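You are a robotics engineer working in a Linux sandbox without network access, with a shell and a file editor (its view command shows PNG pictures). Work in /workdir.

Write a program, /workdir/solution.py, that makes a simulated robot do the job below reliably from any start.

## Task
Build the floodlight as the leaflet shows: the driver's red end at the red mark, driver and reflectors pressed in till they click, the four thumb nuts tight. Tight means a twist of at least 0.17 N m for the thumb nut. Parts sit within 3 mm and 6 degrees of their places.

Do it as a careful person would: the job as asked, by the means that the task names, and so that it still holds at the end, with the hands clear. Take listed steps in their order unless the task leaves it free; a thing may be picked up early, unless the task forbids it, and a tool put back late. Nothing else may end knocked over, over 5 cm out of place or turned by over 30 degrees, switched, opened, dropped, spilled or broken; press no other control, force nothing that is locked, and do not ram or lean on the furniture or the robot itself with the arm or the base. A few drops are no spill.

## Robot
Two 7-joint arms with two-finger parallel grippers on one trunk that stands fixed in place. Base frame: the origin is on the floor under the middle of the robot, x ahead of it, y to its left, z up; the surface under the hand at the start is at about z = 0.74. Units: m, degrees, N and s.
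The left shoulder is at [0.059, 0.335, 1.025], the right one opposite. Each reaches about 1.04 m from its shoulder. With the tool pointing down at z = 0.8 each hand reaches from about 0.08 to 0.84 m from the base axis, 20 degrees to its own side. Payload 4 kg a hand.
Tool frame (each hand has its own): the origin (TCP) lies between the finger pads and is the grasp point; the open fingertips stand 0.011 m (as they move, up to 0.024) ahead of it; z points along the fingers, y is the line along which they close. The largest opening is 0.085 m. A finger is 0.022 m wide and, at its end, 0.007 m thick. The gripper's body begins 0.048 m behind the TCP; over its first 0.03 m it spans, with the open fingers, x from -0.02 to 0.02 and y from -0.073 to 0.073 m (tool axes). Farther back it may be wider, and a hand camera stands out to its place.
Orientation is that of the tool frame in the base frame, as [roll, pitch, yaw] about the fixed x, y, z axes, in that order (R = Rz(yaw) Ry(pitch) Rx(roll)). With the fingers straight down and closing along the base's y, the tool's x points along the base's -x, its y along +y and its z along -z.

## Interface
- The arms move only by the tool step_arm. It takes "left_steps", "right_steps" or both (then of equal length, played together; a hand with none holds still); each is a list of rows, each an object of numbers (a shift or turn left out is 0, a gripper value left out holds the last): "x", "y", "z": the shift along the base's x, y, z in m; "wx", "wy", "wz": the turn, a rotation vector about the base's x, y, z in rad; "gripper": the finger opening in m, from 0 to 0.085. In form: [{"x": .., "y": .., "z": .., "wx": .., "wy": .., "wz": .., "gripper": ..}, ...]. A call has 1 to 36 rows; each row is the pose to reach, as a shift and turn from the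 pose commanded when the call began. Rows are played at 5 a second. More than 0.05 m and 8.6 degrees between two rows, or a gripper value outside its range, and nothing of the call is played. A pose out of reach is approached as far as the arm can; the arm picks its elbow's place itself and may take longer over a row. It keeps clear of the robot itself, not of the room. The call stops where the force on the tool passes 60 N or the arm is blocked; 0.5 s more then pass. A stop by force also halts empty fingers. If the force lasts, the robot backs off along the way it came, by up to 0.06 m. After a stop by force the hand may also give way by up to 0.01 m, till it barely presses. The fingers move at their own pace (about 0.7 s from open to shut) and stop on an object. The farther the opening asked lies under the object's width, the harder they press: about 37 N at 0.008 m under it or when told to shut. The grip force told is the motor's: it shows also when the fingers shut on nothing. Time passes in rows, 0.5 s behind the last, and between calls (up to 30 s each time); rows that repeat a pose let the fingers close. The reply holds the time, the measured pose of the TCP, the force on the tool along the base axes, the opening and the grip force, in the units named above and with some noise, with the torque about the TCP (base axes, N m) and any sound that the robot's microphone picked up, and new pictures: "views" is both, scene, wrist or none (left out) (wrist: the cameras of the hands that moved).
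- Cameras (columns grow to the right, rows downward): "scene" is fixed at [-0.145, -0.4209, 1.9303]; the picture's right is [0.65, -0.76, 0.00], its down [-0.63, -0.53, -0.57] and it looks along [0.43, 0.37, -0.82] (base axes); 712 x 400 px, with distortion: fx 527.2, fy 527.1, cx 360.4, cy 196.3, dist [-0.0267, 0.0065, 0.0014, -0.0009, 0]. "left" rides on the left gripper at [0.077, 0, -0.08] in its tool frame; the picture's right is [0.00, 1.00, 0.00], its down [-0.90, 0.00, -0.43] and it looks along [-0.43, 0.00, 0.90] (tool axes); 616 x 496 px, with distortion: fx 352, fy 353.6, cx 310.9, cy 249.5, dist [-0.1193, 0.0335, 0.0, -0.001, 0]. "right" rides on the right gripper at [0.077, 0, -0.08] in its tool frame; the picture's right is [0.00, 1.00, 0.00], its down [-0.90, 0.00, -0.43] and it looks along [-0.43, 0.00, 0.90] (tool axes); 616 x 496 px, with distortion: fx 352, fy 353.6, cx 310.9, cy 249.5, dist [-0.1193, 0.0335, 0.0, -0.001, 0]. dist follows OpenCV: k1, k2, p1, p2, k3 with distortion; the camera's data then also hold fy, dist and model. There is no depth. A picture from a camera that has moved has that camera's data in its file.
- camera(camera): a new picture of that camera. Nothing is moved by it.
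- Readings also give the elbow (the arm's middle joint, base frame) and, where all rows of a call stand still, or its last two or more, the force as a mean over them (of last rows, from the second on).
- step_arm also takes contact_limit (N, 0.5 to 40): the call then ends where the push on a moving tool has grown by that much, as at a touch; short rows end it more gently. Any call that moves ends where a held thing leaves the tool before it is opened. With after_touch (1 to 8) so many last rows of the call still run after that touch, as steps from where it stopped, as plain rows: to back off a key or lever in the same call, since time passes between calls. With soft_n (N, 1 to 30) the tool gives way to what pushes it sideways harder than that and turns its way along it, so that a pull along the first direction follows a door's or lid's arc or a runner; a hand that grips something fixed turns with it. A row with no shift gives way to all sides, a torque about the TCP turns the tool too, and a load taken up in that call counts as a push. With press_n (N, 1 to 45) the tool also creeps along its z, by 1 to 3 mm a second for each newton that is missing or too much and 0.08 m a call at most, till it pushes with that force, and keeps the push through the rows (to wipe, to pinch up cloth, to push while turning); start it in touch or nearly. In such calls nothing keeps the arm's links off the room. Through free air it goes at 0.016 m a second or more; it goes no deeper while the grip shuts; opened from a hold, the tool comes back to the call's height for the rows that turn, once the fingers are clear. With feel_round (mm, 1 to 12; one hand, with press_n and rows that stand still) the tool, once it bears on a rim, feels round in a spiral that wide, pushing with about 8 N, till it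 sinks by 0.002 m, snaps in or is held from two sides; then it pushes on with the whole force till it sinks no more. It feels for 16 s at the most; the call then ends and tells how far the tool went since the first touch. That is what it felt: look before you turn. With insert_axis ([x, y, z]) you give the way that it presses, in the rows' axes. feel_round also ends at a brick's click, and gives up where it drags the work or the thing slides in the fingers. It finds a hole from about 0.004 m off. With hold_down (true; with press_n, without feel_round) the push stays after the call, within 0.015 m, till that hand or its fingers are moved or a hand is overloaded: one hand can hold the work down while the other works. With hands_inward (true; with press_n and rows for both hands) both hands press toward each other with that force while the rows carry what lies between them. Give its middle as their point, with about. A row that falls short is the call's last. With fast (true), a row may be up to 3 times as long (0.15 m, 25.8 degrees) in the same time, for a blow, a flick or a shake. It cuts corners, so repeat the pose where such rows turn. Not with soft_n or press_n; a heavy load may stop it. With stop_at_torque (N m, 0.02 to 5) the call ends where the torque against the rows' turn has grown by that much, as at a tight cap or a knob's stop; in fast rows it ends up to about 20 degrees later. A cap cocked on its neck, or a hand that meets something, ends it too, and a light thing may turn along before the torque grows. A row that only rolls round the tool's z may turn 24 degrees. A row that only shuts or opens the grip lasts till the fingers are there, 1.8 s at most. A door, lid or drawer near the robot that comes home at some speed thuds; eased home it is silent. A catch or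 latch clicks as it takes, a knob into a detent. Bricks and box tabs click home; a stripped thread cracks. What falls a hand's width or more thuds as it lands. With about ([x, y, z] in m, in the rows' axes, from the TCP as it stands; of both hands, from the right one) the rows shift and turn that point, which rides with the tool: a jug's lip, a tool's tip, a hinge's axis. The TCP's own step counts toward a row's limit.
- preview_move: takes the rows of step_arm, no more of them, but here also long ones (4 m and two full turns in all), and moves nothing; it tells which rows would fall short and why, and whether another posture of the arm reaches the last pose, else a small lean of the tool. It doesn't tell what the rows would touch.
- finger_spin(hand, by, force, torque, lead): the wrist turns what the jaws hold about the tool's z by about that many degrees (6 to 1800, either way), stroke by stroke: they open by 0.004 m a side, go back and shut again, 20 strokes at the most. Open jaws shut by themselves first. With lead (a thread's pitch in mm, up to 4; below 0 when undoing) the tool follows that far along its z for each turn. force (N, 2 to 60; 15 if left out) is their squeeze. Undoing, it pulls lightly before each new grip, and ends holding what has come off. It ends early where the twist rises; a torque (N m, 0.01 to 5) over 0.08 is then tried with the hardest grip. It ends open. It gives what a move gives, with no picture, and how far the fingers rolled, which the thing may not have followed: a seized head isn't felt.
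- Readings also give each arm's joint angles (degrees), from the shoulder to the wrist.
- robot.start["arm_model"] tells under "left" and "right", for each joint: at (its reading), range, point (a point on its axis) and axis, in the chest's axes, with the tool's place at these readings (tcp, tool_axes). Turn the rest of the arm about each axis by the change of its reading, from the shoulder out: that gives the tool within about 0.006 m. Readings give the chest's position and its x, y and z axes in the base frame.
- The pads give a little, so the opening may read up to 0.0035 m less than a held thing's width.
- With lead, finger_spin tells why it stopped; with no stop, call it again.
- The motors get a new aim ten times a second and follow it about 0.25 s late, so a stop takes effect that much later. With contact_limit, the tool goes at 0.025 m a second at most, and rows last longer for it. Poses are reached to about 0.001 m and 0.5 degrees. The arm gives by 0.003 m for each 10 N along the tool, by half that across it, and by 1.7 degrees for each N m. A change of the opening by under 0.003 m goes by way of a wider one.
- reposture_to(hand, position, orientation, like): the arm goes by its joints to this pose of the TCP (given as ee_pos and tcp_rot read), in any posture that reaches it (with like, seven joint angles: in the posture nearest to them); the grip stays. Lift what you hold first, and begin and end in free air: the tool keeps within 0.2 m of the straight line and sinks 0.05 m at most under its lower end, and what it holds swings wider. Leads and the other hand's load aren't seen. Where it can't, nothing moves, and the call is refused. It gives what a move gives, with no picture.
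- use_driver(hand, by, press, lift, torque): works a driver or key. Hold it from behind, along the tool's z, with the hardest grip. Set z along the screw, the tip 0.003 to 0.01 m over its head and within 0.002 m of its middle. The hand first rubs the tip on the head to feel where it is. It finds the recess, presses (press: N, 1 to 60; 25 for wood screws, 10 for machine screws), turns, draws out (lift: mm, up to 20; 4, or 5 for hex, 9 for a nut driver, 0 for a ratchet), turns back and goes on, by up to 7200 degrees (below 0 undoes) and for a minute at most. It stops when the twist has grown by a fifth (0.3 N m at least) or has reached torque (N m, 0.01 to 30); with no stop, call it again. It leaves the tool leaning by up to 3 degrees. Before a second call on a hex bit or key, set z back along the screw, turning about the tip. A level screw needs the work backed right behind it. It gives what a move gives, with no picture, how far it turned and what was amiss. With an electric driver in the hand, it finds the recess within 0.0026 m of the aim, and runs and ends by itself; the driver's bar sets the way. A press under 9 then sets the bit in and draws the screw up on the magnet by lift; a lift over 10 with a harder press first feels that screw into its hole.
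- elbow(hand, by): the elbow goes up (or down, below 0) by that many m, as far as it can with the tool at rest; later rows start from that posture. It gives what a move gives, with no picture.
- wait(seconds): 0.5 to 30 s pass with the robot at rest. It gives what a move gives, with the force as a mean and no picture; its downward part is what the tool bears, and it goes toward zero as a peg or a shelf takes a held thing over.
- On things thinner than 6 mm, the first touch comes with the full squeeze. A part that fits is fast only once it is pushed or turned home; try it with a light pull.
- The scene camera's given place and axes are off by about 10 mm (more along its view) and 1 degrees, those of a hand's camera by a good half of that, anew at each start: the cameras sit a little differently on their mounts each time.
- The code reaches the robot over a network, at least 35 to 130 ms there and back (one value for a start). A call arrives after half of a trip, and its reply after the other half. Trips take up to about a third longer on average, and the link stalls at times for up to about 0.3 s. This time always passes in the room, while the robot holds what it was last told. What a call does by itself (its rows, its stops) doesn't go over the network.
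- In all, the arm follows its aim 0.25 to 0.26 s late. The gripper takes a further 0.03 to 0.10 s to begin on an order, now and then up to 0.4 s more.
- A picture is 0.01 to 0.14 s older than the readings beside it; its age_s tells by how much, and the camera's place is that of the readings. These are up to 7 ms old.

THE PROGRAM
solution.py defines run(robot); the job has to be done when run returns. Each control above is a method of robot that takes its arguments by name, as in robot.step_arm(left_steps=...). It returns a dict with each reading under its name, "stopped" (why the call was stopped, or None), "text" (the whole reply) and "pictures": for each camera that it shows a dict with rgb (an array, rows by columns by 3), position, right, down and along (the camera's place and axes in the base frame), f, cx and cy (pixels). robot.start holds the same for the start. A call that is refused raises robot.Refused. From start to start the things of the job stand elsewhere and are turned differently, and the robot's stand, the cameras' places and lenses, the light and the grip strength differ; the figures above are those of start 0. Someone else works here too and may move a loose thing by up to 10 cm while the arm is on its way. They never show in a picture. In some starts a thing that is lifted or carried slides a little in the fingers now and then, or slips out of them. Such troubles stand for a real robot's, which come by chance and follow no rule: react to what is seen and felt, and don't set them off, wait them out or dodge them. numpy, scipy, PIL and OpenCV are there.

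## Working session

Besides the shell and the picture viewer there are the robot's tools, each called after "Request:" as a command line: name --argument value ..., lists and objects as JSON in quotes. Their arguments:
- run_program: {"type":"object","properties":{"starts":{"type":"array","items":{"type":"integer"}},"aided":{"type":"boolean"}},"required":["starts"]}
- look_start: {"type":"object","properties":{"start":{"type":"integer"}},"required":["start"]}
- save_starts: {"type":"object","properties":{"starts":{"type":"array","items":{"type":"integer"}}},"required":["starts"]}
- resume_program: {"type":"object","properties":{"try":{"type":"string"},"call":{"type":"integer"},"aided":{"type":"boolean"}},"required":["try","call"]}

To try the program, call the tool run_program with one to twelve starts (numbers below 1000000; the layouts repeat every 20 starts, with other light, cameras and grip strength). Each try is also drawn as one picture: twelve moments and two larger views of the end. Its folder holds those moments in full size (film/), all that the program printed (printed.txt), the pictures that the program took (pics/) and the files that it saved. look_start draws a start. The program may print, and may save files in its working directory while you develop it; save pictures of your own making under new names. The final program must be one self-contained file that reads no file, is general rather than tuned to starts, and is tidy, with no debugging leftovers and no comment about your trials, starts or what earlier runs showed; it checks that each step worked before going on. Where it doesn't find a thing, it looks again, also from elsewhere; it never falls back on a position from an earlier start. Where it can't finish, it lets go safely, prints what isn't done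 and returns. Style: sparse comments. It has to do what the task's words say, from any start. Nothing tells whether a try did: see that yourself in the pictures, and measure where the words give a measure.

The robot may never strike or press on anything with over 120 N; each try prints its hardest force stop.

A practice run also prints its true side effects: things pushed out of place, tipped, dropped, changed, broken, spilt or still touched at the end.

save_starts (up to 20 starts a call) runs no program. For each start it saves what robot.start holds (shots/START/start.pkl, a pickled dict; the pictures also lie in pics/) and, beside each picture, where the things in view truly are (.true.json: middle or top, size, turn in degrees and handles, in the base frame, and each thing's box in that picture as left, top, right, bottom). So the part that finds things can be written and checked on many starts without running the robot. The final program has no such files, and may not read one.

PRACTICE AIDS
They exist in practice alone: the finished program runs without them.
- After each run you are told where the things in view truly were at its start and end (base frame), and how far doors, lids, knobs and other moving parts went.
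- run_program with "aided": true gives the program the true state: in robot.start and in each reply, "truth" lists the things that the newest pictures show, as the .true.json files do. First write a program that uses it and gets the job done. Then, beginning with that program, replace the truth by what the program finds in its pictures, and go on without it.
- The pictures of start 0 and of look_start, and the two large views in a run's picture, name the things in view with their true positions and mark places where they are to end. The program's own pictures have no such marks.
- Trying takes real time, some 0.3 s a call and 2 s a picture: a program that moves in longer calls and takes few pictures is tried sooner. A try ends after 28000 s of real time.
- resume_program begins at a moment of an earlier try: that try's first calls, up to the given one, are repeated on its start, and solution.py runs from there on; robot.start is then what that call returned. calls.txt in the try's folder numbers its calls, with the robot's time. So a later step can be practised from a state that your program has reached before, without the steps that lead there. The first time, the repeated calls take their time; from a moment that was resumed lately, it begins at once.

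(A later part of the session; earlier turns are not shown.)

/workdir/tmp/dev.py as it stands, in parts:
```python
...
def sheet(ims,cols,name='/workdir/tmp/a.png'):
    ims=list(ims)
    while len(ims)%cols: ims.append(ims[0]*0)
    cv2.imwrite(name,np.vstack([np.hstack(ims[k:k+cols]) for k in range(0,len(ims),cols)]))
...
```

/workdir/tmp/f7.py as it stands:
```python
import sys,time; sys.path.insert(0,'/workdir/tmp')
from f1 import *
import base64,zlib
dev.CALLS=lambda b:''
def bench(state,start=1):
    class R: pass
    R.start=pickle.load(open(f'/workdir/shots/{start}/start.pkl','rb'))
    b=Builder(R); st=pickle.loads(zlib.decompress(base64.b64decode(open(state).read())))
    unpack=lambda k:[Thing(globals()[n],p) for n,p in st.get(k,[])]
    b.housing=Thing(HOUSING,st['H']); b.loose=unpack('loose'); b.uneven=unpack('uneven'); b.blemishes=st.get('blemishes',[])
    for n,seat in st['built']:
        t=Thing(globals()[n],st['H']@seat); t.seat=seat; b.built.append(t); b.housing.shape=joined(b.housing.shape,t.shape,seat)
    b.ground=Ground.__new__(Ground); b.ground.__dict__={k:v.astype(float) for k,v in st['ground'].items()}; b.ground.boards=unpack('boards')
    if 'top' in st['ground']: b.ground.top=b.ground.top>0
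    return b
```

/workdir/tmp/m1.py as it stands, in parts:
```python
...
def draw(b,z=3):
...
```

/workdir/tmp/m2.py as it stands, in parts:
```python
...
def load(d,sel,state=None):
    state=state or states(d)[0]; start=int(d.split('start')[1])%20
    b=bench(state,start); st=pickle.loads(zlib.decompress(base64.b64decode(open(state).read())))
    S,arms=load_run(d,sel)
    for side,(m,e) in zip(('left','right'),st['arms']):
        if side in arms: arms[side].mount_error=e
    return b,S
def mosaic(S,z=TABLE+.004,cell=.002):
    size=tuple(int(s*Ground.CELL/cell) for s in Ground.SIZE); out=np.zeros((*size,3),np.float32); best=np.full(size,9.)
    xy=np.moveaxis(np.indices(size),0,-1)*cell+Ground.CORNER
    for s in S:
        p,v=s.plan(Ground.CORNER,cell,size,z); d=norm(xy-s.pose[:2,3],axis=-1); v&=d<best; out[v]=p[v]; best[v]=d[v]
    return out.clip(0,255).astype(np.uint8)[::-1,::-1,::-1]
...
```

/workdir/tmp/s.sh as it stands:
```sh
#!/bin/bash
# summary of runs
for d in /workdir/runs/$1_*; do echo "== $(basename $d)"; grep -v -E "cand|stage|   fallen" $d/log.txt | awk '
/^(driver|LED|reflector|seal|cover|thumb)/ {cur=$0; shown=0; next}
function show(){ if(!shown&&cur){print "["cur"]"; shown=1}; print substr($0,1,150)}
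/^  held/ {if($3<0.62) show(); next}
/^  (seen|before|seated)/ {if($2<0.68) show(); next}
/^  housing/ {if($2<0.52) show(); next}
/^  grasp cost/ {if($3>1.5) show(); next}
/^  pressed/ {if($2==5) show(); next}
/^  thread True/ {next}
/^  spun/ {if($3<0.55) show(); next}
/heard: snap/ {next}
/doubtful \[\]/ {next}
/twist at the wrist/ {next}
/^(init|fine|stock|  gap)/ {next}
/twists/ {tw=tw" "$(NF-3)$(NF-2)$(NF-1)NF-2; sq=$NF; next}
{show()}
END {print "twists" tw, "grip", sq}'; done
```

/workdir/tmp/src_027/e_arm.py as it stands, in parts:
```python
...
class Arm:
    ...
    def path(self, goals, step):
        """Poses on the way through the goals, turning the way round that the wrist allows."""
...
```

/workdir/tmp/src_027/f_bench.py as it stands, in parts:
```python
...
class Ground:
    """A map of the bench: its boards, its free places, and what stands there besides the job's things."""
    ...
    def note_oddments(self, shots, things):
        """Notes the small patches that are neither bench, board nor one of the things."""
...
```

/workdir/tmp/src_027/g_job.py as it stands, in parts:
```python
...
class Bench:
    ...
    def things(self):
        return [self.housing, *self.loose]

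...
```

```bash
cd /workdir; tmp/s.sh 028 | cut -c1-170
```

```text
== 028_start61
[reflector right 0.22 call 269]
  held 81 0.31 [  11.6   -0.1    5.9    0.4 -163.6    0.1] 
Looking again: the reflector is not seen in the fingers.
  set down 0.25 [308. 124. 746.]
[thumb nut right 6.96 call 589]
  grasp cost 6.96 wind 111 room -0.0
  grasp cost 1.62 wind 119 room 0.003
The floodlight is built.
twists 0.13,0.06,0.18]10 0.22,0.2,0.18]10 0.31,0.29,0.32]5 0.32,0.29,0.38]4 grip 30.4
== 028_start62
[cover left 0.34 call 327]
  housing 0.51 256 [ 0.2  0.   0.1 -0.  -0.1 -1.9]
[thumb nut left 0.06 call 524]
The floodlight is built.
twists [0.31,0.44,0.22]3 0.2,0.26,0.47]8 0.31,0.3,0.31]4 [0.36,0.24,0.33]3 grip 41.4
== 028_start63
[cover left 0.18 call 336]
  housing 0.51 275 [ 0.2 -0.  -0.  -0.  -0.   0.3]
[thumb nut right 0.04 call 535]
The floodlight is built.
twists 0.32,0.29,0.29]4 [0.3,0.28,0.35]3 0.2,0.38,0.38]5 0.4,0.38,0.45]6 grip 42.8
== 028_start64
[cover left 0.34 call 324]
  housing 0.49 223 [ 0.1  0.1  0.1  0.1  0.  -0.9]
[thumb nut right 1.25 call 506]
  !! 521 stopped in row 10 (right hand): the held thing left the tool; the commanded pose is now the measured one ['stopped in row 10 (right hand): th
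Looking again: the right hand lost its part.
  doubtful [array([ 557. , -284.6,  732.5])] oddments [[0.33, 0.48], [0.39, 0.32], [0.34, -0.08], [0.47, 0.33], [0.49, 0.34], [0.56, -0.89], [0.61, -0
  examined [ 556.2 -284.2  750. ] [153, 154, 155, 156, 157] 0.95 (89, array([ 555.2, -280.5,  751.8]), '')
[thumb nut left inf call 562]
  turning right 0.52 lean 55 (np.float64(-34.02111026842755), 0) waist [ 0.   0.  19.7] room 0.012
Looking again: the fingers met something beside the thumb nut.
  examined [534. 302. 753.] [171, 172, 173, 174, 175] 0.19 (157, array([530.8, 311.4, 756.6]), '')
  examined [ 554.4 -280.3  753. ] [176, 177, 178, 179, 180] 0.96 (89, array([ 555.1, -280.6,  751.9]), '')
[thumb nut left inf call 618]
  turning right 2.87 lean 37 (np.float64(57.130937956457274), 0) waist [ 8.  -0.  19.7] room 0.028
  set down 1.27 [ 516. -276.  746.]
  examined [ 515.4 -276.4  753. ] [182, 183, 184, 185, 186] 1.21 (0, array([ 514.6, -276.2,  747.4]), '')
[thumb nut right 1.18 call 644]
  housing 0.51 201 [-0.1 -0.2 -0.   0.   0.1 -0.1]
  housing 0.47 159 [-0.1 -0.5  0.1  0.2  0.1  0.8]
The floodlight is built.
twists 0.41,0.41,0.43]5 [0.26,0.35,0.37]3 [0.23,0.39,0.32]3 0.32,0.27,0.47]6 grip 35.6
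== 028_start65
[driver left 11.35 call 54]
  grasp cost 11.35 wind 137 room -0.001
  grasp cost 1.78 wind 135 room 0.009
[LED module left 0.12 call 81]
  !! 96 stopped in row 9 (left hand): the held thing left the tool; the commanded pose is now the measured one ['stopped in row 9 (left hand): the hel
Looking again: the left hand lost its part.
[LED module left 0.12 call 126]
  !! 140 stopped in row 15 (left hand): the held thing left the tool; the commanded pose is now the measured one ['stopped in row 15 (left hand): the 
Looking again: the left hand lost its part.
  examined [594. 492. 753.] [64, 65, 66, 67, 68] 0.39 (161, array([598.3, 501.9, 758.3]), '')
  examined [888.7 392.7 753. ] [] 0 None
  examined [491.5 200.1 767.8] [69, 70, 71, 72, 73] 1.17 (162, array([442.4, 156.9, 768.2]), '')
[LED module left inf call 191]
  turning right 12.9 lean 35 (np.float64(-36.61897688454838), 2) waist [12.4  0.  31.7] room -0.001
Looking again: the fingers met something beside the LED module.
  doubtful [array([ 491.1, -141. ,  739.7])] oddments [[0.29, 0.43], [0.31, -0.05], [0.56, -0.53], [0.54, 0.52], [0.56, -0.88], [0.59, 0.49], [0.6, 0.
  examined [ 491.3 -140.8  750. ] [87, 88, 89, 90, 91] 1.29 (1, array([ 495.4, -137.4,  757.9]), '')
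  examined [290. 434. 753.] [92, 93, 94, 95, 96] 0.4 (164, array([265.2, 432.2, 747.1]), '')
  examined [594. 492. 753.] [97, 98, 99, 100, 101] 0.46 (178, array([598.1, 505.8, 765.6]), '')
  examined [491.5 200.2 767.7] [102, 103, 104, 105, 106] 1.1 (161, array([442.4, 156.9, 768.2]), '')
[LED module left inf call 270]
  turning left 15.04 lean 40 (np.float64(31.090836810770988), 2) waist [ 0.8  0.  30.5] room -0.001
  before 0.51 [ 0.1  0.1  0.1  7.7 -3.5 -0.6]
Looking again: the fingers met something beside the LED module.
  examined [302. 512. 753.] [120, 121, 122, 123, 124] 0.46 (90, array([303. , 501.7, 763.9]), '')
  examined [ 736. -678.  753.] [125, 126] 0 None
  examined [491.4 200.1 767.9] [127, 128, 129, 130, 131] 1.11 (161, array([442.4, 156.8, 768.2]), '')
[LED module left inf call 332]
  turning left 15.2 lean 15 (np.float64(55.93790454062102), 2) waist [15.6 -0.  12.7] room -0.001
Looking again: the fingers met something beside the LED module.
  doubtful [array([511.7, 518.6, 760.4])] oddments [[0.27, 0.8], [0.51, -0.89], [0.57, -0.53], [0.55, -0.89], [0.59, 0.49], [0.61, 0.64], [0.6, -0.89]
  examined [511.7 518.7 769.3] [145, 146, 147, 148, 149] 0.58 (2, array([515. , 545.2, 758.6]), '')
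  examined [594. 492. 753.] [150, 151, 152, 153, 154] 0.39 (178, array([598. , 505.7, 765.4]), '')
  examined [889.5 391.7 753. ] [] 0 None
  examined [491.5 200.  767.9] [155, 156, 157, 158, 159] 1.16 (161, array([442.4, 156.9, 768.1]), '')
[LED module left inf call 399]
  turning right 18.09 lean 55 (np.float64(-15.991860191541042), 2) waist [ 7.9 -0.  34. ] room -0.001
Looking again: the fingers met something beside the LED module.
  doubtful [array([ 494.2, -138. ,  751.3])] oddments [[0.29, 0.43], [0.31, -0.05], [0.56, -0.53], [0.54, 0.52], [0.56, -0.88], [0.59, 0.49], [0.6, 0.
  examined [ 494.3 -137.8  760.1] [173, 174, 175, 176, 177] 1.29 (1, array([ 495.4, -137.5,  758. ]), '')
  examined [290. 434. 753.] [178, 179, 180, 181, 182] 0.39 (90, array([293.5, 463.1, 759.5]), '')
  examined [594. 492. 753.] [183, 184, 185, 186, 187] 0.42 (180, array([598.4, 505.7, 766.1]), '')
  examined [491.5 200.1 767.8] [188, 189, 190, 191, 192] 1.09 (161, array([442.4, 156.9, 768.2]), '')
[LED module left inf call 484]
  turning left 18.58 lean 55 (np.float64(35.86842079785629), 6) waist [ 3.3 -0.  28.7] room -0.001
Looking again: the fingers met something beside the LED module.
  examined [302. 512. 753.] [206, 207, 208, 209, 210] 0.49 (88, array([300.3, 502.3, 755.2]), '')
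  examined [420. 606. 753.] [211, 212, 213, 214, 215] 0.24 (164, array([396.8, 620.1, 768.6]), '')
  examined [491.4 199.7 768. ] [216, 217, 218, 219, 220] 1.1 (161, array([442.6, 156.6, 768.1]), '')
[LED module left inf call 549]
  turning left 19.74 lean 32 (np.float64(38.92622603791382), 2) waist [16.8  0.   9.6] room -0.001
Looking again: the fingers met something beside the LED module.
Stopped: the LED module could not be fitted.
Not done: LED module, LED module, LED module, reflector, reflector, reflector, seal frame, cover, thumb nut, thumb nut, thumb nut, thumb nut.
twists grip 
== 028_start66
[LED module right 2.26 call 153]
  grasp cost 2.26 wind 106 room 0.002
  grasp cost 2.26 wind 107 room 0.002
[cover left 0.28 call 332]
  housing 0.5 236 [ 0.2  0.1 -0.1 -0.   0.   0.2]
  housing 0.47 212 [-0.2 -0.2 -0.   0.  -0.   0.2]
[thumb nut left 2.25 call 529]
  grasp cost 2.25 wind 61 room 0.002
  grasp cost 2.4 wind 61 room 0.002
The floodlight is built.
twists 0.11,0.18,0.16]10 0.34,0.21,0.4]7 0.13,0.07,0.13]10 0.2,0.15,0.18]10 grip 24.9
== 028_start67
[driver right 0.48 call 53]
  before 0.18 [-0.2  0.2 -0.4  2.4  1.6  6.6]
Looking again: the driver is no longer between the fingers.
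[reflector right 0.16 call 276]
  held 87 0.61 [-0.9  0.6  0.  -1.5 -2.3  0. ] 
[reflector right 0.17 call 310]
  held 95 0.59 [-0.2  0.2  0.   1.7  0.2  0. ] 
  held 97 0.55 [-0.   0.1  0.   3.   0.3  0. ] 
  held 98 0.56 [0.  0.1 0.  2.8 0.6 0. ] 
[thumb nut right 1.59 call 602]
  grasp cost 1.59 wind 97 room 0.004
The floodlight is built.
twists 0.11,0.21,0.24]10 0.22,0.18,0.1]10 0.26,0.27,0.39]5 0.35,0.29,0.31]5 grip 35.0
== 028_start68
[cover left 0.16 call 328]
  housing 0.5 263 [-0.1 -0.  -0.  -0.   0.  -0.4]
  housing 0.49 246 [ 0.  -0.2  0.1 -0.1 -0.  -1.1]
  housing 0.5 252 [ 0.  -0.3 -0.1 -0.   0.1  0.1]
[thumb nut right 0.7 call 427]
  before 0.14 [-0.5 -0.4 -0.2  5.9 -4.7 -0. ]
Looking again: the thumb nut is no longer between the fingers.
[thumb nut left 2.29 call 466]
  grasp cost 2.29 wind 161 room 0.002
[thumb nut left inf call 530]
  turning left 0.35 lean 15 (np.float64(14.798135940259117), 0) waist [-4.  -0.  16.7] room 0.047
  set down 1.14 [ 292. -292.  746.]
  examined [ 293.1 -293.5  753. ] [142, 143, 144, 145, 146] 1.19 (0, array([ 293.2, -292.9,  753.5]), '')
[thumb nut left inf call 620]
  turning left 0.89 lean 15 (np.float64(32.93075812616599), 0) waist [-8.   0.  19.7] room 0.009
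  set down 0.16 [ 276. -148.  746.]
  examined [ 276.  -148.5  753. ] [159, 160, 161, 162, 163] 1.16 (1, array([ 276.6, -146.9,  753.6]), '')
[thumb nut left 0.11 call 646]
The floodlight is built.
twists 0.11,-0.03,0.1]10 0.18,0.19,0.11]10 0.06,0.16,0.07]10 0.14,0.18,0.05]10 grip 26.8
== 028_start69
[cover left 1.29 call 321]
  housing 0.48 252 [ 0.2 -0.   0.  -0.1  0.1 -1.5]
  housing 0.48 237 [ 0.1 -0.   0.1 -0.   0.   2. ]
  housing 0.5 240 [-0.1  0.   0.1 -0.1  0.1 -1.2]
[thumb nut left 3.96 call 523]
  grasp cost 3.96 wind 65 room 0.001
  grasp cost 2.15 wind 65 room 0.002
The floodlight is built.
twists 0.29,0.29,0.38]6 0.24,0.35,0.32]5 0.26,0.32,0.34]5 0.29,0.29,0.42]5 grip 38.1
== 028_start70
[thumb nut left 1.14 call 486]
The floodlight is built.
twists 0.25,0.32,0.38]7 0.25,0.26,0.57]7 [0.47,0.41,0.33]3 0.25,0.38,0.35]5 grip 38.8
```

```bash
cd /workdir && for d in runs/028_*; do echo == $d; grep -E "^thumb|twists|spun" $d/log.txt | cut -c1-110 | awk '/^thumb/{printf "\n%s ", $3} /spun/{printf "%s(z%s) ", $2, $0 ~ /True/ ? "" : ""} /twists/{printf "%s", $0}'; echo; done
```

```text
== runs/028_start61

left False(z) False(z) True(z)   twists [0.32, 0.36, 0.19, 0.34, 0.2, -0.04, 0.17, 0.13, 0.06, 0.18] 29.6
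left False(z) False(z) True(z)   twists [0.17, 0.23, 0.24, 0.19, 0.18, 0.13, 0.32, 0.22, 0.2, 0.18] 29.7
left False(z) False(z) True(z)   twists [0.16, 0.28, 0.31, 0.29, 0.32] 30.0
right False(z) False(z) True(z)   twists [0.28, 0.32, 0.29, 0.38] 30.4
== runs/028_start62

left False(z) False(z) True(z)   twists [0.31, 0.44, 0.22] 41.5
right False(z) False(z) True(z)   twists [0.17, 0.15, 0.29, 0.18, 0.25, 0.2, 0.26, 0.47] 41.8
right False(z) False(z) True(z)   twists [0.17, 0.31, 0.3, 0.31] 42.1
left False(z) False(z) True(z)   twists [0.36, 0.24, 0.33] 41.4
== runs/028_start63

right False(z) False(z) True(z)   twists [0.2, 0.32, 0.29, 0.29] 43.0
left False(z) False(z) True(z)   twists [0.3, 0.28, 0.35] 42.4
left False(z) False(z) True(z)   twists [0.16, 0.32, 0.2, 0.38, 0.38] 43.0
right False(z) False(z) True(z)   twists [0.17, 0.33, 0.05, 0.4, 0.38, 0.45] 42.8
== runs/028_start64

left False(z) False(z) True(z)   twists [0.33, 0.0, 0.41, 0.41, 0.43] 36.4
left False(z) False(z) True(z)   twists [0.26, 0.35, 0.37] 35.4
left False(z) False(z) True(z)   twists [0.23, 0.39, 0.32] 36.0
right 
left 
left 
right False(z) False(z) True(z)   twists [0.21, 0.17, 0.27, 0.32, 0.27, 0.47] 35.6
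== runs/028_start65

== runs/028_start66

left False(z) False(z) True(z)   twists [0.28, 0.27, 0.23, 0.25, 0.41, 0.18, 0.09, 0.11, 0.18, 0.16] 24.5
left False(z) False(z) True(z)   twists [0.18, 0.21, 0.18, 0.22, 0.34, 0.21, 0.4] 24.7
left False(z) False(z) True(z)   twists [0.39, 0.29, 0.2, 0.13, 0.09, 0.21, 0.15, 0.13, 0.07, 0.13] 24.7
left False(z) False(z) True(z)   twists [0.11, 0.28, 0.28, 0.23, 0.34, 0.24, 0.29, 0.2, 0.15, 0.18] 24.9
== runs/028_start67

left False(z) False(z) True(z)   twists [0.2, 0.21, 0.3, 0.24, 0.2, 0.44, 0.24, 0.11, 0.21, 0.24] 35.3
right False(z) False(z) True(z)   twists [0.25, 0.23, 0.36, 0.24, 0.27, 0.27, 0.24, 0.22, 0.18, 0.1] 34.5
right False(z) False(z) True(z)   twists [0.2, 0.18, 0.26, 0.27, 0.39] 35.0
right False(z) False(z) True(z)   twists [0.23, 0.25, 0.35, 0.29, 0.31] 35.0
== runs/028_start68

left False(z) False(z) True(z)   twists [0.32, 0.28, 0.27, 0.17, 0.15, 0.15, 0.13, 0.11, -0.03, 0.1] 27.0
right 
left False(z) False(z) True(z)   twists [0.21, 0.32, 0.25, 0.27, 0.15, 0.23, 0.31, 0.18, 0.19, 0.11] 26.8
left 
left False(z) False(z) True(z)   twists [0.24, 0.25, 0.32, 0.24, 0.19, 0.22, 0.21, 0.06, 0.16, 0.07] 27.0
left 
left False(z) False(z) True(z)   twists [0.27, 0.27, 0.29, 0.29, 0.26, 0.11, 0.24, 0.14, 0.18, 0.05] 26.8
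== runs/028_start69

right False(z) False(z) True(z)   twists [0.25, 0.26, 0.23, 0.29, 0.29, 0.38] 38.0
left False(z) False(z) True(z)   twists [0.24, 0.28, 0.24, 0.35, 0.32] 37.7
right False(z) False(z) True(z)   twists [0.23, 0.28, 0.26, 0.32, 0.34] 38.2
left False(z) False(z) True(z)   twists [0.26, 0.26, 0.29, 0.29, 0.42] 38.1
== runs/028_start70

left False(z) False(z) True(z)   twists [0.23, 0.23, 0.26, 0.24, 0.25, 0.32, 0.38] 38.8
left False(z) False(z) True(z)   twists [0.31, 0.18, 0.16, 0.18, 0.25, 0.26, 0.57] 38.6
left False(z) False(z) True(z)   twists [0.47, 0.41, 0.33] 38.2
left False(z) False(z) True(z)   twists [0.28, 0.2, 0.25, 0.38, 0.35] 38.8
```

```bash
cd /workdir && python3 tmp/v2.py 3 1 028_start65:69,70,71,72,73 2>&1 | tail -3; cat tmp/v2.py; cat tmp/calls.py
```

```text
import sys; sys.path.insert(0,'/workdir/tmp')
from dev import *
ims=[]
for a in sys.argv[3:]:
    d,ns=a.split(':')
    for s in load_run(d,[int(x) for x in ns.split(',')])[0]:
        im=cv2.resize(bgr(s),None,fx=float(sys.argv[2]),fy=float(sys.argv[2]),interpolation=cv2.INTER_AREA); cv2.putText(im,f'{d[-2:]}:{s.n}',(3,16),0,.55,(0,0,255),1); ims.append(im)
sheet(ims,int(sys.argv[1]))
import re,ast,numpy as np
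def calls(d):
    out=[]
    for l in open(f'/workdir/runs/{d}/calls_full.txt'):
        m=re.match(r'(\d+) ([\d.]+) (\w+) (\w+) (\{.*?\}) (\[.*?\]) (\[.*?\]) (\[.*?\]) (\[.*?\]) (\S+) (\S+) (\[.*?\]) (.*)',l)
        if not m: continue
        g=m.groups(); e=ast.literal_eval
        try: kw=e(g[4])
        except Exception: kw={}
        out.append(dict(n=int(g[0]),t=float(g[1]),k=g[2],side=g[3],kw=kw,pos=np.array(e(g[5])),rot=np.array(e(g[6])),f=np.array(e(g[7])),m=np.array(e(g[8])),gap=float(g[9]),sq=float(g[10]),j=np.array(e(g[11])),rest=g[12]))
    return out
def show(d,a,b):
    np.set_printoptions(suppress=True,linewidth=200)
    for c in calls(d):
        if a<=c['n']<=b: print(c['n'],c['t'],c['k'][:6],c['side'][0],{k[-5:]:v for k,v in c['kw'].items() if k!='hand'},(c['pos']*1000).round(1),c['rot'],c['f'],c['m'][2],round(c['gap']*1000,1),c['sq'],c['rest'][:50].replace('None []',''))
if __name__=='__main__':
    import sys; show(sys.argv[1],int(sys.argv[2]),int(sys.argv[3]))
```

View /workdir/tmp/a.png

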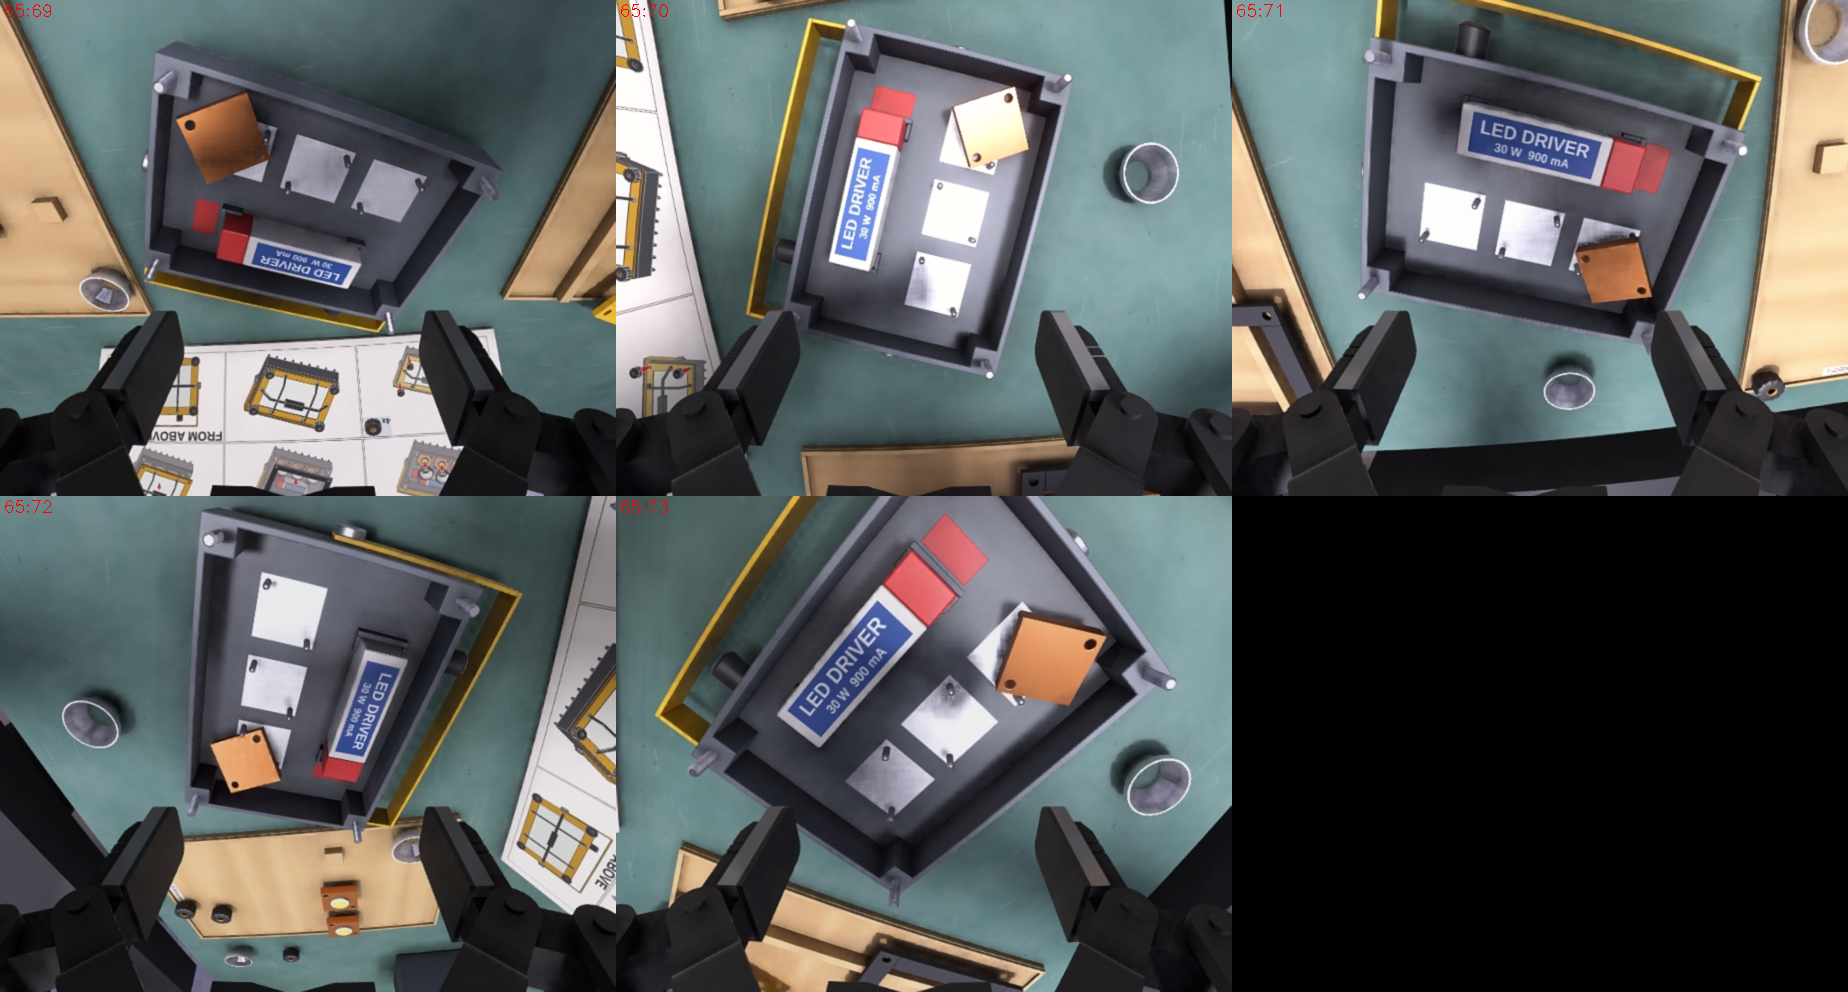

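```bash
cd /workdir && grep -n "spun\|twists" runs/028_start68/log.txt | cut -c1-200 | head; python3 tmp/calls.py 028_start68 385 425
```

```text
323:  spun False 0.84 [-0.2 -0.   3.9 -1.4 -1.8  0. ] [ -1.1  -0.4  -4.5 -10.   15.8  -0.1] 
325:  spun False 0.86 [ 0.1 -0.   1.1  3.   6.8  0. ] [-0.  -0.3  0.7  5.6 -6.8 -0. ] 
328:  spun True 0.86 [-0.1 -0.1  0.2 -0.6 -0.4  0. ] [ 0.1 -0.3  0.5  3.1 -0.  -0. ] 
329:  twists [0.32, 0.28, 0.27, 0.17, 0.15, 0.15, 0.13, 0.11, -0.03, 0.1] 27.0
368:  spun False 0.89 [-0.  -0.1  3.6 -4.2 -0.7 -0. ] [ 0.3 -0.3 -5.7 -8.8 -7.1  0. ] 
370:  spun False 0.89 [-0.1 -0.2  1.3 -3.2 -1.9  0. ] [ -0.4  -0.4   0.9  -1.8 -14.1   0. ] 
373:  spun True 0.8 [-0.1 -0.2  0.1 -0.1 -1.7  0. ] [-0.5 -0.7  0.6  5.5 -8.6 -0. ] 
374:  twists [0.21, 0.32, 0.25, 0.27, 0.15, 0.23, 0.31, 0.18, 0.19, 0.11] 26.8
403:  spun False 0.88 [-0.  -0.   3.4 -1.  -0.2  0. ] [-0.2 -0.1 -4.2  6.6  0.5  0. ] 
405:  spun False 0.87 [-0.  -0.1  0.8  0.9 -2.   0. ] [-0.  -0.6  1.9  3.  12.7  0. ] 
385 738.5 step_a l {'steps': 3} [407.8 -39.4 835.9] [ 179.9    0.1 -106. ] [ 0.  -0.1 -1.2] 0.0 24.7 27.2 
386 739.7 step_a l {'steps': 3} [406.9 -39.5 834.7] [ 179.9    0.1 -106.1] [ 0.9  0.  -1. ] -0.02 24.7 27.6 
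387 740.8 step_a l {'steps': 3} [406.8 -39.4 835.8] [ 179.9    0.1 -105.6] [-0.5 -0.4 -0.1] 0.02 24.7 26.5 
388 742.0 step_a l {'steps': 3} [408.7 -39.2 834.7] [ 179.9    0.1 -105.6] [-0.8 -0.4  1. ] -0.02 24.7 26.3 
389 743.1 step_a l {'steps': 3} [407.8 -39.4 835.9] [ 179.9    0.1 -105.6] [0.8 0.3 0.1] 0.01 24.7 27.0 
390 744.6 step_a l {'steps': 17, 'limit': 4} [408.  -39.3 833. ] [ 179.9    0.1 -105.6] [-0.3  0.1 -0.6] 0.0 24.7 27.1 stopped in row 4 (left hand): the force on the too
391 746.4 step_a l {'steps': 6, 'ess_n': 3} [407.9 -39.4 830.9] [-180.     0.4 -105.6] [-1.9  1.6  1.9] -0.02 24.7 26.8 
392 748.1 step_a l {'steps': 6, 'ess_n': 3} [407.9 -39.4 830.9] [ 179.9    0.5 -105.6] [-0.8  0.1  2.9] -0.01 24.7 26.6 
393 749.6 step_a l {'steps': 4, 'ess_n': 3} [407.8 -39.4 830.7] [ 179.5    0.2 -135.8] [-2.3  0.3  2.9] 0.03 24.7 27.2 
394 751.3 step_a l {'steps': 6, 'ess_n': 1} [407.9 -39.4 830.7] [ 179.5    0.2 -135.8] [-1.9 -1.3  0.2] 0.02 24.7 26.9 
395 752.8 step_a l {'steps': 22, 'limit': 4} [408.1 -39.  830.7] [ 179.6    0.2 -135.7] [-0.3  0.2 -0.4] 0.0 24.7 27.4 stopped in row 4 (left hand): the force on the too
396 813.4 finger l {'by': 1800, 'orque': 0.22, 'lead': 1} [408.4 -39.7 828.8] [179.4  -0.9 114. ] [-0.4  0.  -0.4] 0.03 37.8 0.1 None ['fingers rolled: 830.0', 'strokes: 6']
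398 814.7 step_a l {'steps': 3} [408.1 -39.1 825.1] [-179.9    0.   113.9] [-0.2  0.4  0.1] 0.02 37.8 0.2 
399 815.8 step_a l {'steps': 3} [408.8 -38.1 825.2] [-179.9    0.   113.9] [-0.4  0.4  0.1] 0.01 37.8 0.0 
400 817.0 step_a l {'steps': 3} [407.8 -38.3 825.1] [-179.9    0.   114.4] [0.1 0.  0.3] 0.01 37.8 0.1 
401 818.2 step_a l {'steps': 3} [407.8 -38.2 825.1] [-179.9    0.   113.9] [-0.2 -0.9  0.3] -0.03 37.8 0.1 
402 819.4 step_a l {'steps': 3} [408.5 -39.1 826.1] [179.6   0.1 113.9] [ 1.3  0.4 -0.6] 0.02 37.8 0.2 
403 890.6 finger l {'by': 1800, 'orque': 0.22, 'lead': 1} [408.1 -38.8 823.6] [-179.7    0.4  113.6] [ 0.  -0.8 -0.4] 0.02 37.8 0.1 None ['fingers rolled: 900.0', 'strokes: 6']
405 891.9 step_a l {'steps': 3} [407.8 -37.6 825.6] [179.7   0.  113.6] [ 1.3 -0.5  0.1] 0.02 37.8 0.1 
406 893.0 step_a l {'steps': 3} [408.2 -39.2 824.8] [179.8   0.  113.6] [ 0.2  0.1 -0.5] -0.03 37.8 0.1 
407 894.2 step_a l {'steps': 3} [409.3 -37.7 825.8] [-179.8   -0.1  113.6] [ 0.  -0.2  0.4] -0.02 37.8 0.0 
408 895.4 step_a l {'steps': 3} [408.3 -39.  824.8] [179.8   0.1 113.6] [ 0.5 -0.6  0.3] 0.0 37.8 0.1 
409 945.0 finger l {'by': 1800, 'orque': 0.22, 'lead': 1} [408.4 -38.9 823.9] [-179.8    0.  -107.2] [-0.3 -0.1 -0.6] 0.0 37.8 0.2 the twist at the wrist rose to the torque asked fo
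411 946.3 step_a l {'steps': 3} [408.  -37.8 825.8] [-179.8    0.  -107.2] [ 0.2 -0.2 -0.8] -0.02 37.8 0.2 
412 947.4 step_a l {'steps': 3} [408.2 -38.6 825.9] [-179.8    0.  -107.2] [-0.6  0.4  0.2] 0.01 37.8 0.0 
413 948.8 step_a l {'steps': 3} [408.3 -38.6 826. ] [-179.9    0.  -107.1] [ 1.1 -1.3  0.3] 0.05 24.1 27.1 
414 950.0 step_a l {'steps': 3} [408.1 -39.  826. ] [ 180.    -0.1 -109.7] [2.9 0.  0. ] 0.32 24.3 27.2 
415 951.1 step_a l {'steps': 3} [407.9 -39.5 825.8] [-179.9    0.  -112.8] [ 1.3 -1.2 -0.6] 0.28 24.3 26.2 
416 952.3 step_a l {'steps': 3} [407.8 -39.6 825.8] [-179.9    0.  -115.9] [ 0.4 -0.2  0.3] 0.27 24.5 26.9 
417 953.5 step_a l {'steps': 3} [407.7 -39.8 825.7] [-179.9    0.  -118.8] [0.2 1.2 2.6] 0.17 24.5 26.8 
418 954.6 step_a l {'steps': 3} [408.  -39.3 825.8] [ 179.9   -0.2 -122.1] [ 0.1 -0.6  0.3] 0.15 24.5 27.1 
419 955.8 step_a l {'steps': 3} [408.  -39.3 825.7] [-180.    -0.1 -125.1] [1.2 1.  3.8] 0.15 24.5 26.7 
420 956.9 step_a l {'steps': 3} [407.6 -39.8 825.7] [ 179.9    0.1 -128.2] [-0.3  2.9  4. ] 0.13 24.5 27.1 
421 958.1 step_a l {'steps': 3} [407.6 -39.8 825.7] [ 179.8    0.  -131.2] [-1.8 -0.5  1.5] 0.11 24.5 26.9 
422 959.2 step_a l {'steps': 3} [408.  -39.3 825.6] [ 179.9   -0.1 -134.4] [ 0.1 -1.9  2. ] -0.03 24.1 27.8 
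423 960.4 step_a l {'steps': 3} [407.9 -39.2 825.6] [-179.8    0.  -137.1] [ 1.8 -1.6  1.6] 0.1 24.1 27.0 
424 962.2 step_a l {'steps': 3} [407.7 -38.  824.7] [-180.     0.  -137.2] [-0.5  0.9  0.5] -0.01 33.7 0.0 
425 964.3 step_a l {'steps': 8} [407.1 -38.6 844.4] [-180.     0.  -137.2] [ 0.3  0.1 -0.6] -0.02 33.7 0.1 
```

```bash
cd /workdir && for d in runs/02[2348]_*; do awk -v d=$(basename $d) '/^(driver|LED|reflector|seal|cover|thumb)/{cur=$0; if(p){print d, what, "-> ", $0; p=0}} /lost its part/{what=cur; p=1}' $d/log.txt; done; cat tmp/dev.py; cat tmp/m7.py
```

```text
022_start35 reflector right 0.33 call 305 ->  reflector right 0.2 call 617
022_start36 LED module left 0.1 call 163 ->  LED module left 14.57 call 219
022_start36 LED module left 14.57 call 219 ->  LED module left 14.41 call 256
022_start36 LED module left 0.17 call 371 ->  LED module left 2.65 call 416
022_start37 LED module left 0.22 call 88 ->  LED module left 0.22 call 131
022_start40 reflector right 0.18 call 215 ->  reflector right 0.17 call 262
022_start40 seal frame left 0.57 call 331 ->  seal frame left 1.83 call 375
022_start48 LED module right 0.07 call 145 ->  LED module right 4.71 call 189
023_start36 LED module left 0.12 call 91 ->  LED module left 0.12 call 139
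023_start36 reflector left 0.57 call 322 ->  reflector left 0.06 call 368
023_start46 seal frame left 0.27 call 407 ->  seal frame left 0.27 call 453
023_start46 cover left 0.28 call 518 ->  cover left 0.28 call 564
023_start49 reflector left 0.21 call 195 ->  reflector left 4.49 call 243
023_start49 seal frame left 0.32 call 350 ->  seal frame left 0.32 call 399
023_start50 LED module left 0.07 call 126 ->  LED module left 0.11 call 171
023_start50 LED module right 0.11 call 210 ->  LED module left 1.42 call 256
024_start42 LED module left 0.23 call 167 ->  LED module left 0.31 call 214
024_start42 reflector right 0.18 call 255 ->  reflector left 0.44 call 303
024_start42 seal frame left 0.4 call 476 ->  seal frame left 0.38 call 522
024_start55 LED module right 0.24 call 116 ->  LED module left inf call 185
024_start55 LED module left inf call 211 ->  LED module right 0.26 call 260
024_start59 LED module left 0.19 call 95 ->  LED module left 0.18 call 140
028_start64 thumb nut right 1.25 call 506 ->  thumb nut left inf call 562
028_start65 LED module left 0.12 call 81 ->  LED module left 0.12 call 126
028_start65 LED module left 0.12 call 126 ->  LED module left inf call 191
import glob,pickle,types,sys
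for _f in sorted(glob.glob('/workdir/src/[a-y]_*.py')): exec(compile(open(_f).read(),_f,'exec'))
class FakeArm:
    def __init__(s,side='left',err=None):
        s.side=side; s.gap=.085; s.mount=np.eye(4); s.mount[:3]=np.c_[[0,1,0],[-.9026,0,-.4305],[-.4305,0,.9026],[.077,0,-.08]]
        s.mount_error=np.eye(4) if err is None else pose(err[:3]*1e-3,err[3:6]*1e-3); s.held=None; s.balance=1; s.pose=np.eye(4)
def shot(f,arm):
    d=pickle.load(open(f,'rb')); arm.gap=d['read'][arm.side+'_finger_gap']; return Shot(d,arm)
def files(r): return sorted(glob.glob(f'/workdir/runs/{r:03d}_*/v*pkl'))
def bgr(s): return s.rgb.clip(0,255).astype(np.uint8)[:,:,::-1].copy()
def sheet(ims,cols,name='/workdir/tmp/a.png'):
    ims=list(ims)
    while len(ims)%cols: ims.append(ims[0]*0)
    cv2.imwrite(name,np.vstack([np.hstack(ims[k:k+cols]) for k in range(0,len(ims),cols)]))
np.set_printoptions(suppress=True,linewidth=170,precision=2)
def overlay(s,things,others=(),zoom=1,crop=None):
    im=cv2.resize(bgr(s),None,fx=zoom,fy=zoom,interpolation=cv2.INTER_CUBIC); allp=[]
    for t in things:
        l,uv,n,e=visible_edges(s,t,others)
        if len(uv)<1: continue
        m,st=find_edges(s,uv,n,e,2.0); allp.append(uv)
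        for p,a,b in zip(uv,m,st): cv2.circle(im,tuple((((p+.5)*zoom-.5)*16).round().astype(int)),int(10+4*zoom),(0,255,0) if b>2.5 and abs(a)<1 else (255,0,255),-1,cv2.LINE_AA,4)
    if crop:
        c=(np.vstack(allp).mean(0) if allp else np.array([308,248]))*zoom
        im=cv2.getRectSubPix(im,crop,tuple(c.round()))
    return im
def load_run(d,sel=None):
    arms={}; S=[]
    for side in ('left','right'):
        F=sorted(glob.glob(f'/workdir/runs/{d}/v*{side}.pkl'))
        if F: arms[side]=FakeArm(side); arms[side].balance=colour_balance(cv2.imdecode(pickle.load(open(F[0],'rb'))['rgb'],1))
    for i,f in enumerate(sorted(glob.glob(f'/workdir/runs/{d}/v*pkl'))):
        if sel is not None and i+1 not in sel: continue
        e=pickle.load(open(f,'rb')); e['rgb']=cv2.imdecode(e['rgb'],1); a=arms.setdefault(e['side'],FakeArm(e['side'])); a.mount=e['mount']; a.mount_error=e['err']; a.gap=e['read'][a.side+'_finger_gap']
        s=Shot(e,a); s.truth=e['truth']; s.n=i+1; S.append(s)
    return S,arms
NAMES={'floodlight housing':HOUSING,'led module':MODULE,'seal frame':SEAL,'glazed cover':COVER,'led driver':DRIVER,'reflector cup':CUP,'thumb nut':NUT}
def true_things(start):
    T={}
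    import json
    for c in ('scene','left','right'):
        for t in json.load(open(f'/workdir/shots/{start%20}/pics/000_{c}.true.json'))['things']:
            if t['name'] in NAMES:
                th=Thing(NAMES[t['name']],at(*t['centre'],t['yaw'])@at(0,-.014*(t['name']=='floodlight housing'),-t['size'][2]/2)); th.tilt=t['tilt']; T[tuple(t['centre'])]=th
    return list(T.values())
from m2 import *
D=[d.split('/')[-1] for d in sorted(glob.glob('/workdir/runs/02[12]_*'))][int(sys.argv[1])::2]
for d in D:
    if not states(d): continue
    b,S=load(d,range(1,13)); b.ground=Ground(S,[t for t in b.things() if t.shape.large])
    for st in STEPS:
      for seat in st.seats:
        T=[t for t in b.loose if t.shape is st.shape]; t0=time.time()
        cost,arm,t,bf=b.assign(st,seat,T); t1=time.time()
        if cost>3 or bf is None:
            b.arm=arm; hold=b.plan_grip(st,bf,t); tool=t.pose@hold; P=apply(tool,hand_points(st.opening))
            near=min(((distance_to(o,P).min(),o.shape.name) for o in b.things() if o is not t))
            bo=b.ground.boards; g1=b.ground.clearance(P); b.ground.boards=[]; g2=b.ground.clearance(P); b.ground.boards=bo
            aw=min(b.awkward_grips(st,t),key=lambda o:o[0]); t2=time.time()
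            print(d[-2:],st.shape.name,arm.side,round(cost,1),'relay' if bf is None else '',t.pose[:3,3]*1000,round(tilt_of(t.pose)),'near',round(near[0]*1000,1),near[1],'ground',round(g1*1000,1),'strange',round(g2*1000,1),'awk',round(aw[0],1),round(tilt_of(aw[2]@DOWN)),'t',round(t1-t0,1),round(t2-t1,1),flush=True)
        b.loose.remove(t)
```

```bash
cd /workdir && cat tmp/m2.py | head -40; cat tmp/ed.py; python3 tmp/calls.py 028_start65 191 200;  python3 tmp/calls.py 028_start65 270 280; python3 tmp/calls.py 028_start64 562 572
```

```text
import sys; sys.path.insert(0,'/workdir/tmp')
from m1 import *
import os,re
def states(d): return sorted(glob.glob(f'/workdir/runs/{d}/state*.txt'),key=lambda f:int(re.findall(r'\d+',f)[-1]))
def load(d,sel,state=None):
    state=state or states(d)[0]; start=int(d.split('start')[1])%20
    b=bench(state,start); st=pickle.loads(zlib.decompress(base64.b64decode(open(state).read())))
    S,arms=load_run(d,sel)
    for side,(m,e) in zip(('left','right'),st['arms']):
        if side in arms: arms[side].mount_error=e
    return b,S
def mosaic(S,z=TABLE+.004,cell=.002):
    size=tuple(int(s*Ground.CELL/cell) for s in Ground.SIZE); out=np.zeros((*size,3),np.float32); best=np.full(size,9.)
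    xy=np.moveaxis(np.indices(size),0,-1)*cell+Ground.CORNER
    for s in S:
        p,v=s.plan(Ground.CORNER,cell,size,z); d=norm(xy-s.pose[:2,3],axis=-1); v&=d<best; out[v]=p[v]; best[v]=d[v]
    return out.clip(0,255).astype(np.uint8)[::-1,::-1,::-1]
if __name__=='__main__':
    ims=[]
    for d in sys.argv[1:]:
        b,S=load(d,range(1,13)); b.ground=Ground(S,[t for t in b.things() if t.shape.large]); b.ground.note_oddments(S,b.things())
        im=cv2.resize(draw(b,2),None,fx=.55,fy=.55,interpolation=cv2.INTER_AREA); cv2.putText(im,d[-2:],(4,20),0,.6,(255,255,255),1); ims+=[im]
    sheet(ims,4)
def sub(f,a,b):
    f='/workdir/src/'+f
    s=open(f).read(); assert s.count(a)==1,(f,a,s.count(a)); open(f,'w').write(s.replace(a,b))
def between(f,a,b,new):
    f='/workdir/src/'+f
    s=open(f).read(); i=s.index(a); j=s.index(b,i+1); open(f,'w').write(s[:i]+new+s[j:])
192 540.2 step_a l {'steps': 25} [ 321.4  594.8 1059.6] [180.   -0.2 -75. ] [0.  0.5 0.3] -0.04 84.6 0.1 
193 548.4 step_a r {'steps': 36} [451.9 108.1 842.5] [179.5 -35.4 102.3] [ 0.1 -0.8 -0.4] 0.0 48.6 0.0 
194 549.2 step_a r {'steps': 1} [452.  108.  842.6] [179.5 -35.4 102.3] [ 0.  -0.4  0.5] 0.01 48.6 0.1 
195 551.1 step_a r {'steps': 7, 'limit': 7} [452.3 110.3 816.2] [179.6 -34.7 102.3] [ 0.3 -0.6  0. ] 0.01 48.0 0.2 
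196 552.3 step_a r {'steps': 3} [451.2 109.3 816.2] [179.1 -35.  102.1] [0.6 0.8 0.6] -0.02 48.5 0.0 
198 556.1 step_a r {'steps': 29, 'limit': 5} [450.  117.8 803. ] [179.6 -35.4 102.4] [-0.1  0.1  0.7] 0.04 48.5 0.4 stopped in row 15 (right hand): the force on the t
199 557.7 wait r {'conds': 1} [450.2 117.8 803.1] [179.5 -35.4 102.4] [-1.3 -0.5 -0.2] 0.02 48.5 0.6 
200 559.8 step_a r {'steps': 8} [450.1 117.9 822.8] [179.4 -35.4 102.4] [-0.1  0.6 -1.4] -0.01 48.5 0.1 
271 818.0 step_a l {'steps': 15} [451.2 114.3 842.9] [179.6  39.9 -78.5] [ 0.4 -0.2 -0.3] 0.04 48.0 0.1 
272 820.0 step_a l {'steps': 7, 'limit': 7} [451.9 115.3 819.2] [179.6  39.9 -78.5] [-0.1 -0.1  0.4] -0.01 48.0 0.0 
273 821.2 step_a l {'steps': 3} [452.1 115.2 818.5] [179.6  39.9 -78.5] [-0.1  0.1 -0.1] 0.02 48.0 0.0 
275 824.7 step_a l {'steps': 27, 'limit': 5} [449.2 124.  808.5] [179.5  39.9 -78.5] [ 0.5 -0.1  2. ] -0.02 48.0 0.2 stopped in row 14 (left hand): the force on the to
276 826.3 wait r {'conds': 1} [ 316.1 -595.  1060.2] [-179.8    0.1   75.2] [ 0.8  0.3 -0.1] -0.02 85.0 0.1 
277 828.5 step_a l {'steps': 8} [449.4 124.3 828.1] [179.6  39.9 -78.5] [-0.9  0.3  0.3] -0.03 48.0 0.2 
278 830.5 step_a l {'steps': 7} [449.5 123.9 868.5] [179.6  39.9 -78.5] [-0.4 -0.5  0.4] 0.0 48.0 0.1 
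279 833.0 step_a l {'steps': 10} [ 448.7  124.6 1039.5] [179.6  39.9 -78.5] [0.7 0.3 0.2] 0.02 85.0 0.1 
280 837.7 repost l {} [ 350.3  500.2 1070.4] [179.9   0.3 -89.9] [0.6 1.3 0.8] 0.01 85.0 0.0 
563 1571.4 step_a r {'steps': 17} [ 538.8 -323.7  868.2] [179.8 -55.   68.5] [ 1.  -0.7  0.9] -0.02 33.3 0.1 
564 1575.8 step_a r {'steps': 19, 'limit': 7} [ 537.  -324.9  784.3] [179.8 -55.   68.5] [ 0.4  0.3 -0.8] -0.01 33.3 0.0 
565 1576.9 step_a r {'steps': 3} [ 537.5 -323.   783.4] [179.8 -55.   68.5] [-1.3 -0.7  0.3] 0.01 33.3 0.2 
567 1582.0 step_a r {'steps': 24, 'limit': 5} [ 546.  -299.9  766.5] [179.8 -55.1  68.2] [-2.9  0.6  1.7] -0.2 33.3 0.1 stopped in row 22 (right hand): the force on the t
568 1583.6 wait r {'conds': 1} [ 545.9 -300.   766.6] [180.  -55.1  68.2] [-3.4  0.2  0.9] -0.22 33.3 0.1 
569 1585.8 step_a r {'steps': 8} [ 547.3 -299.8  787. ] [-179.5  -55.1   68. ] [ 0.1  0.3 -0.1] 0.01 33.3 0.1 
570 1588.7 step_a r {'steps': 12} [ 546.5 -300.3  868.8] [-179.5  -55.1   68. ] [ 0.2 -0.9 -1. ] 0.0 33.3 0.0 
571 1591.3 step_a r {'steps': 10} [ 545.6 -298.6 1039.7] [-179.3  -55.1   67.9] [ 0.2  0.  -0.3] 0.0 85.1 0.0 
572 1594.8 repost r {} [ 350.3 -429.6 1069.9] [-179.9    0.   124.9] [-0.3 -0.7  0. ] -0.04 85.1 0.0 
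```

```bash
cd /workdir && cat tmp/m1.py; grep "^567 \|^568 " runs/028_start64/calls_full.txt | cut -c1-250; python3 - <<'E'
import sys; sys.path.insert(0,'/workdir/tmp')
from m2 import *
ims=[]
for d in ('028_start64','028_start67'):
    b,S=load(d,range(1,13)); b.ground=Ground(S,[t for t in b.things() if t.shape.large]); b.ground.note_oddments(S,b.things())
    ims+=[np.ascontiguousarray(mosaic(S)),draw(b,2)]
sheet(ims,2)
E
```

```text
import sys; sys.path.insert(0,'/workdir/tmp')
from f7 import *
def draw(b,z=3):
    g=b.ground; im=np.zeros((*Ground.SIZE,3),np.uint8); im[g.top]=(60,90,60); h=(g.to_strange<0).sum(0); im[h>0]=(100+10*h[h>0])[:,None]; im[abs(g.to_board)<.003]=(0,140,255)
    im=cv2.resize(im,None,fx=z,fy=z,interpolation=cv2.INTER_NEAREST)
    px=lambda p:((np.asarray(p)[...,:2]-Ground.CORNER)/Ground.CELL*z+z/2)[...,::-1].astype(np.int32)
    for t in b.things():
        cv2.polylines(im,[cv2.convexHull(px(apply(t.pose,hull_points(t.shape))).copy())],True,(0,0,255),1)
    for o in getattr(g,'oddments',[]): cv2.circle(im,tuple(px(o).tolist()),5,(255,0,255),1)
    for p in g.free_spots(.028,b.things()): cv2.circle(im,tuple(px(p).tolist()),1,(0,255,0),-1)
    return im[::-1,::-1]
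if __name__=='__main__':
    b=bench('/workdir/runs/022_start36/state452.txt',16); t=[t for t in b.loose if t.shape is MODULE][0]; st=STEPS[1]
    for turn in (0,90,180,270):
        T=t.pose@at(yaw=turn)@st.holds[0]; P=apply(T,hand_points(st.opening)); print(turn,round(yaw_of(T)),b.ground.clearance(P),distance_to(b.housing,P).min(),[b.strain(a,T,st.opening,[t]) for a in b.arms])
    sheet([draw(bench('/workdir/runs/022_start36/state52.txt',16))[100:],draw(b)[100:]],1)
567 1582.0 step_arm right {'right_steps': 24, 'contact_limit': 5} [0.546, -0.2999, 0.7665] [179.8, -55.1, 68.2] [-2.9, 0.6, 1.7] [-0.1, -0.19, -0.2] 0.0333 0.1 [-35.2, 59.1, -10.8, 106.1, -68.0, 50.1, 158.6] stopped in row 22 (right hand): the force 
568 1583.6 wait right {'seconds': 1} [0.5459, -0.3, 0.7666] [180.0, -55.1, 68.2] [-3.4, 0.2, 0.9] [-0.09, -0.25, -0.22] 0.0333 0.1 [-35.1, 59.1, -10.7, 106.0, -67.8, 50.1, 158.4] None []
```

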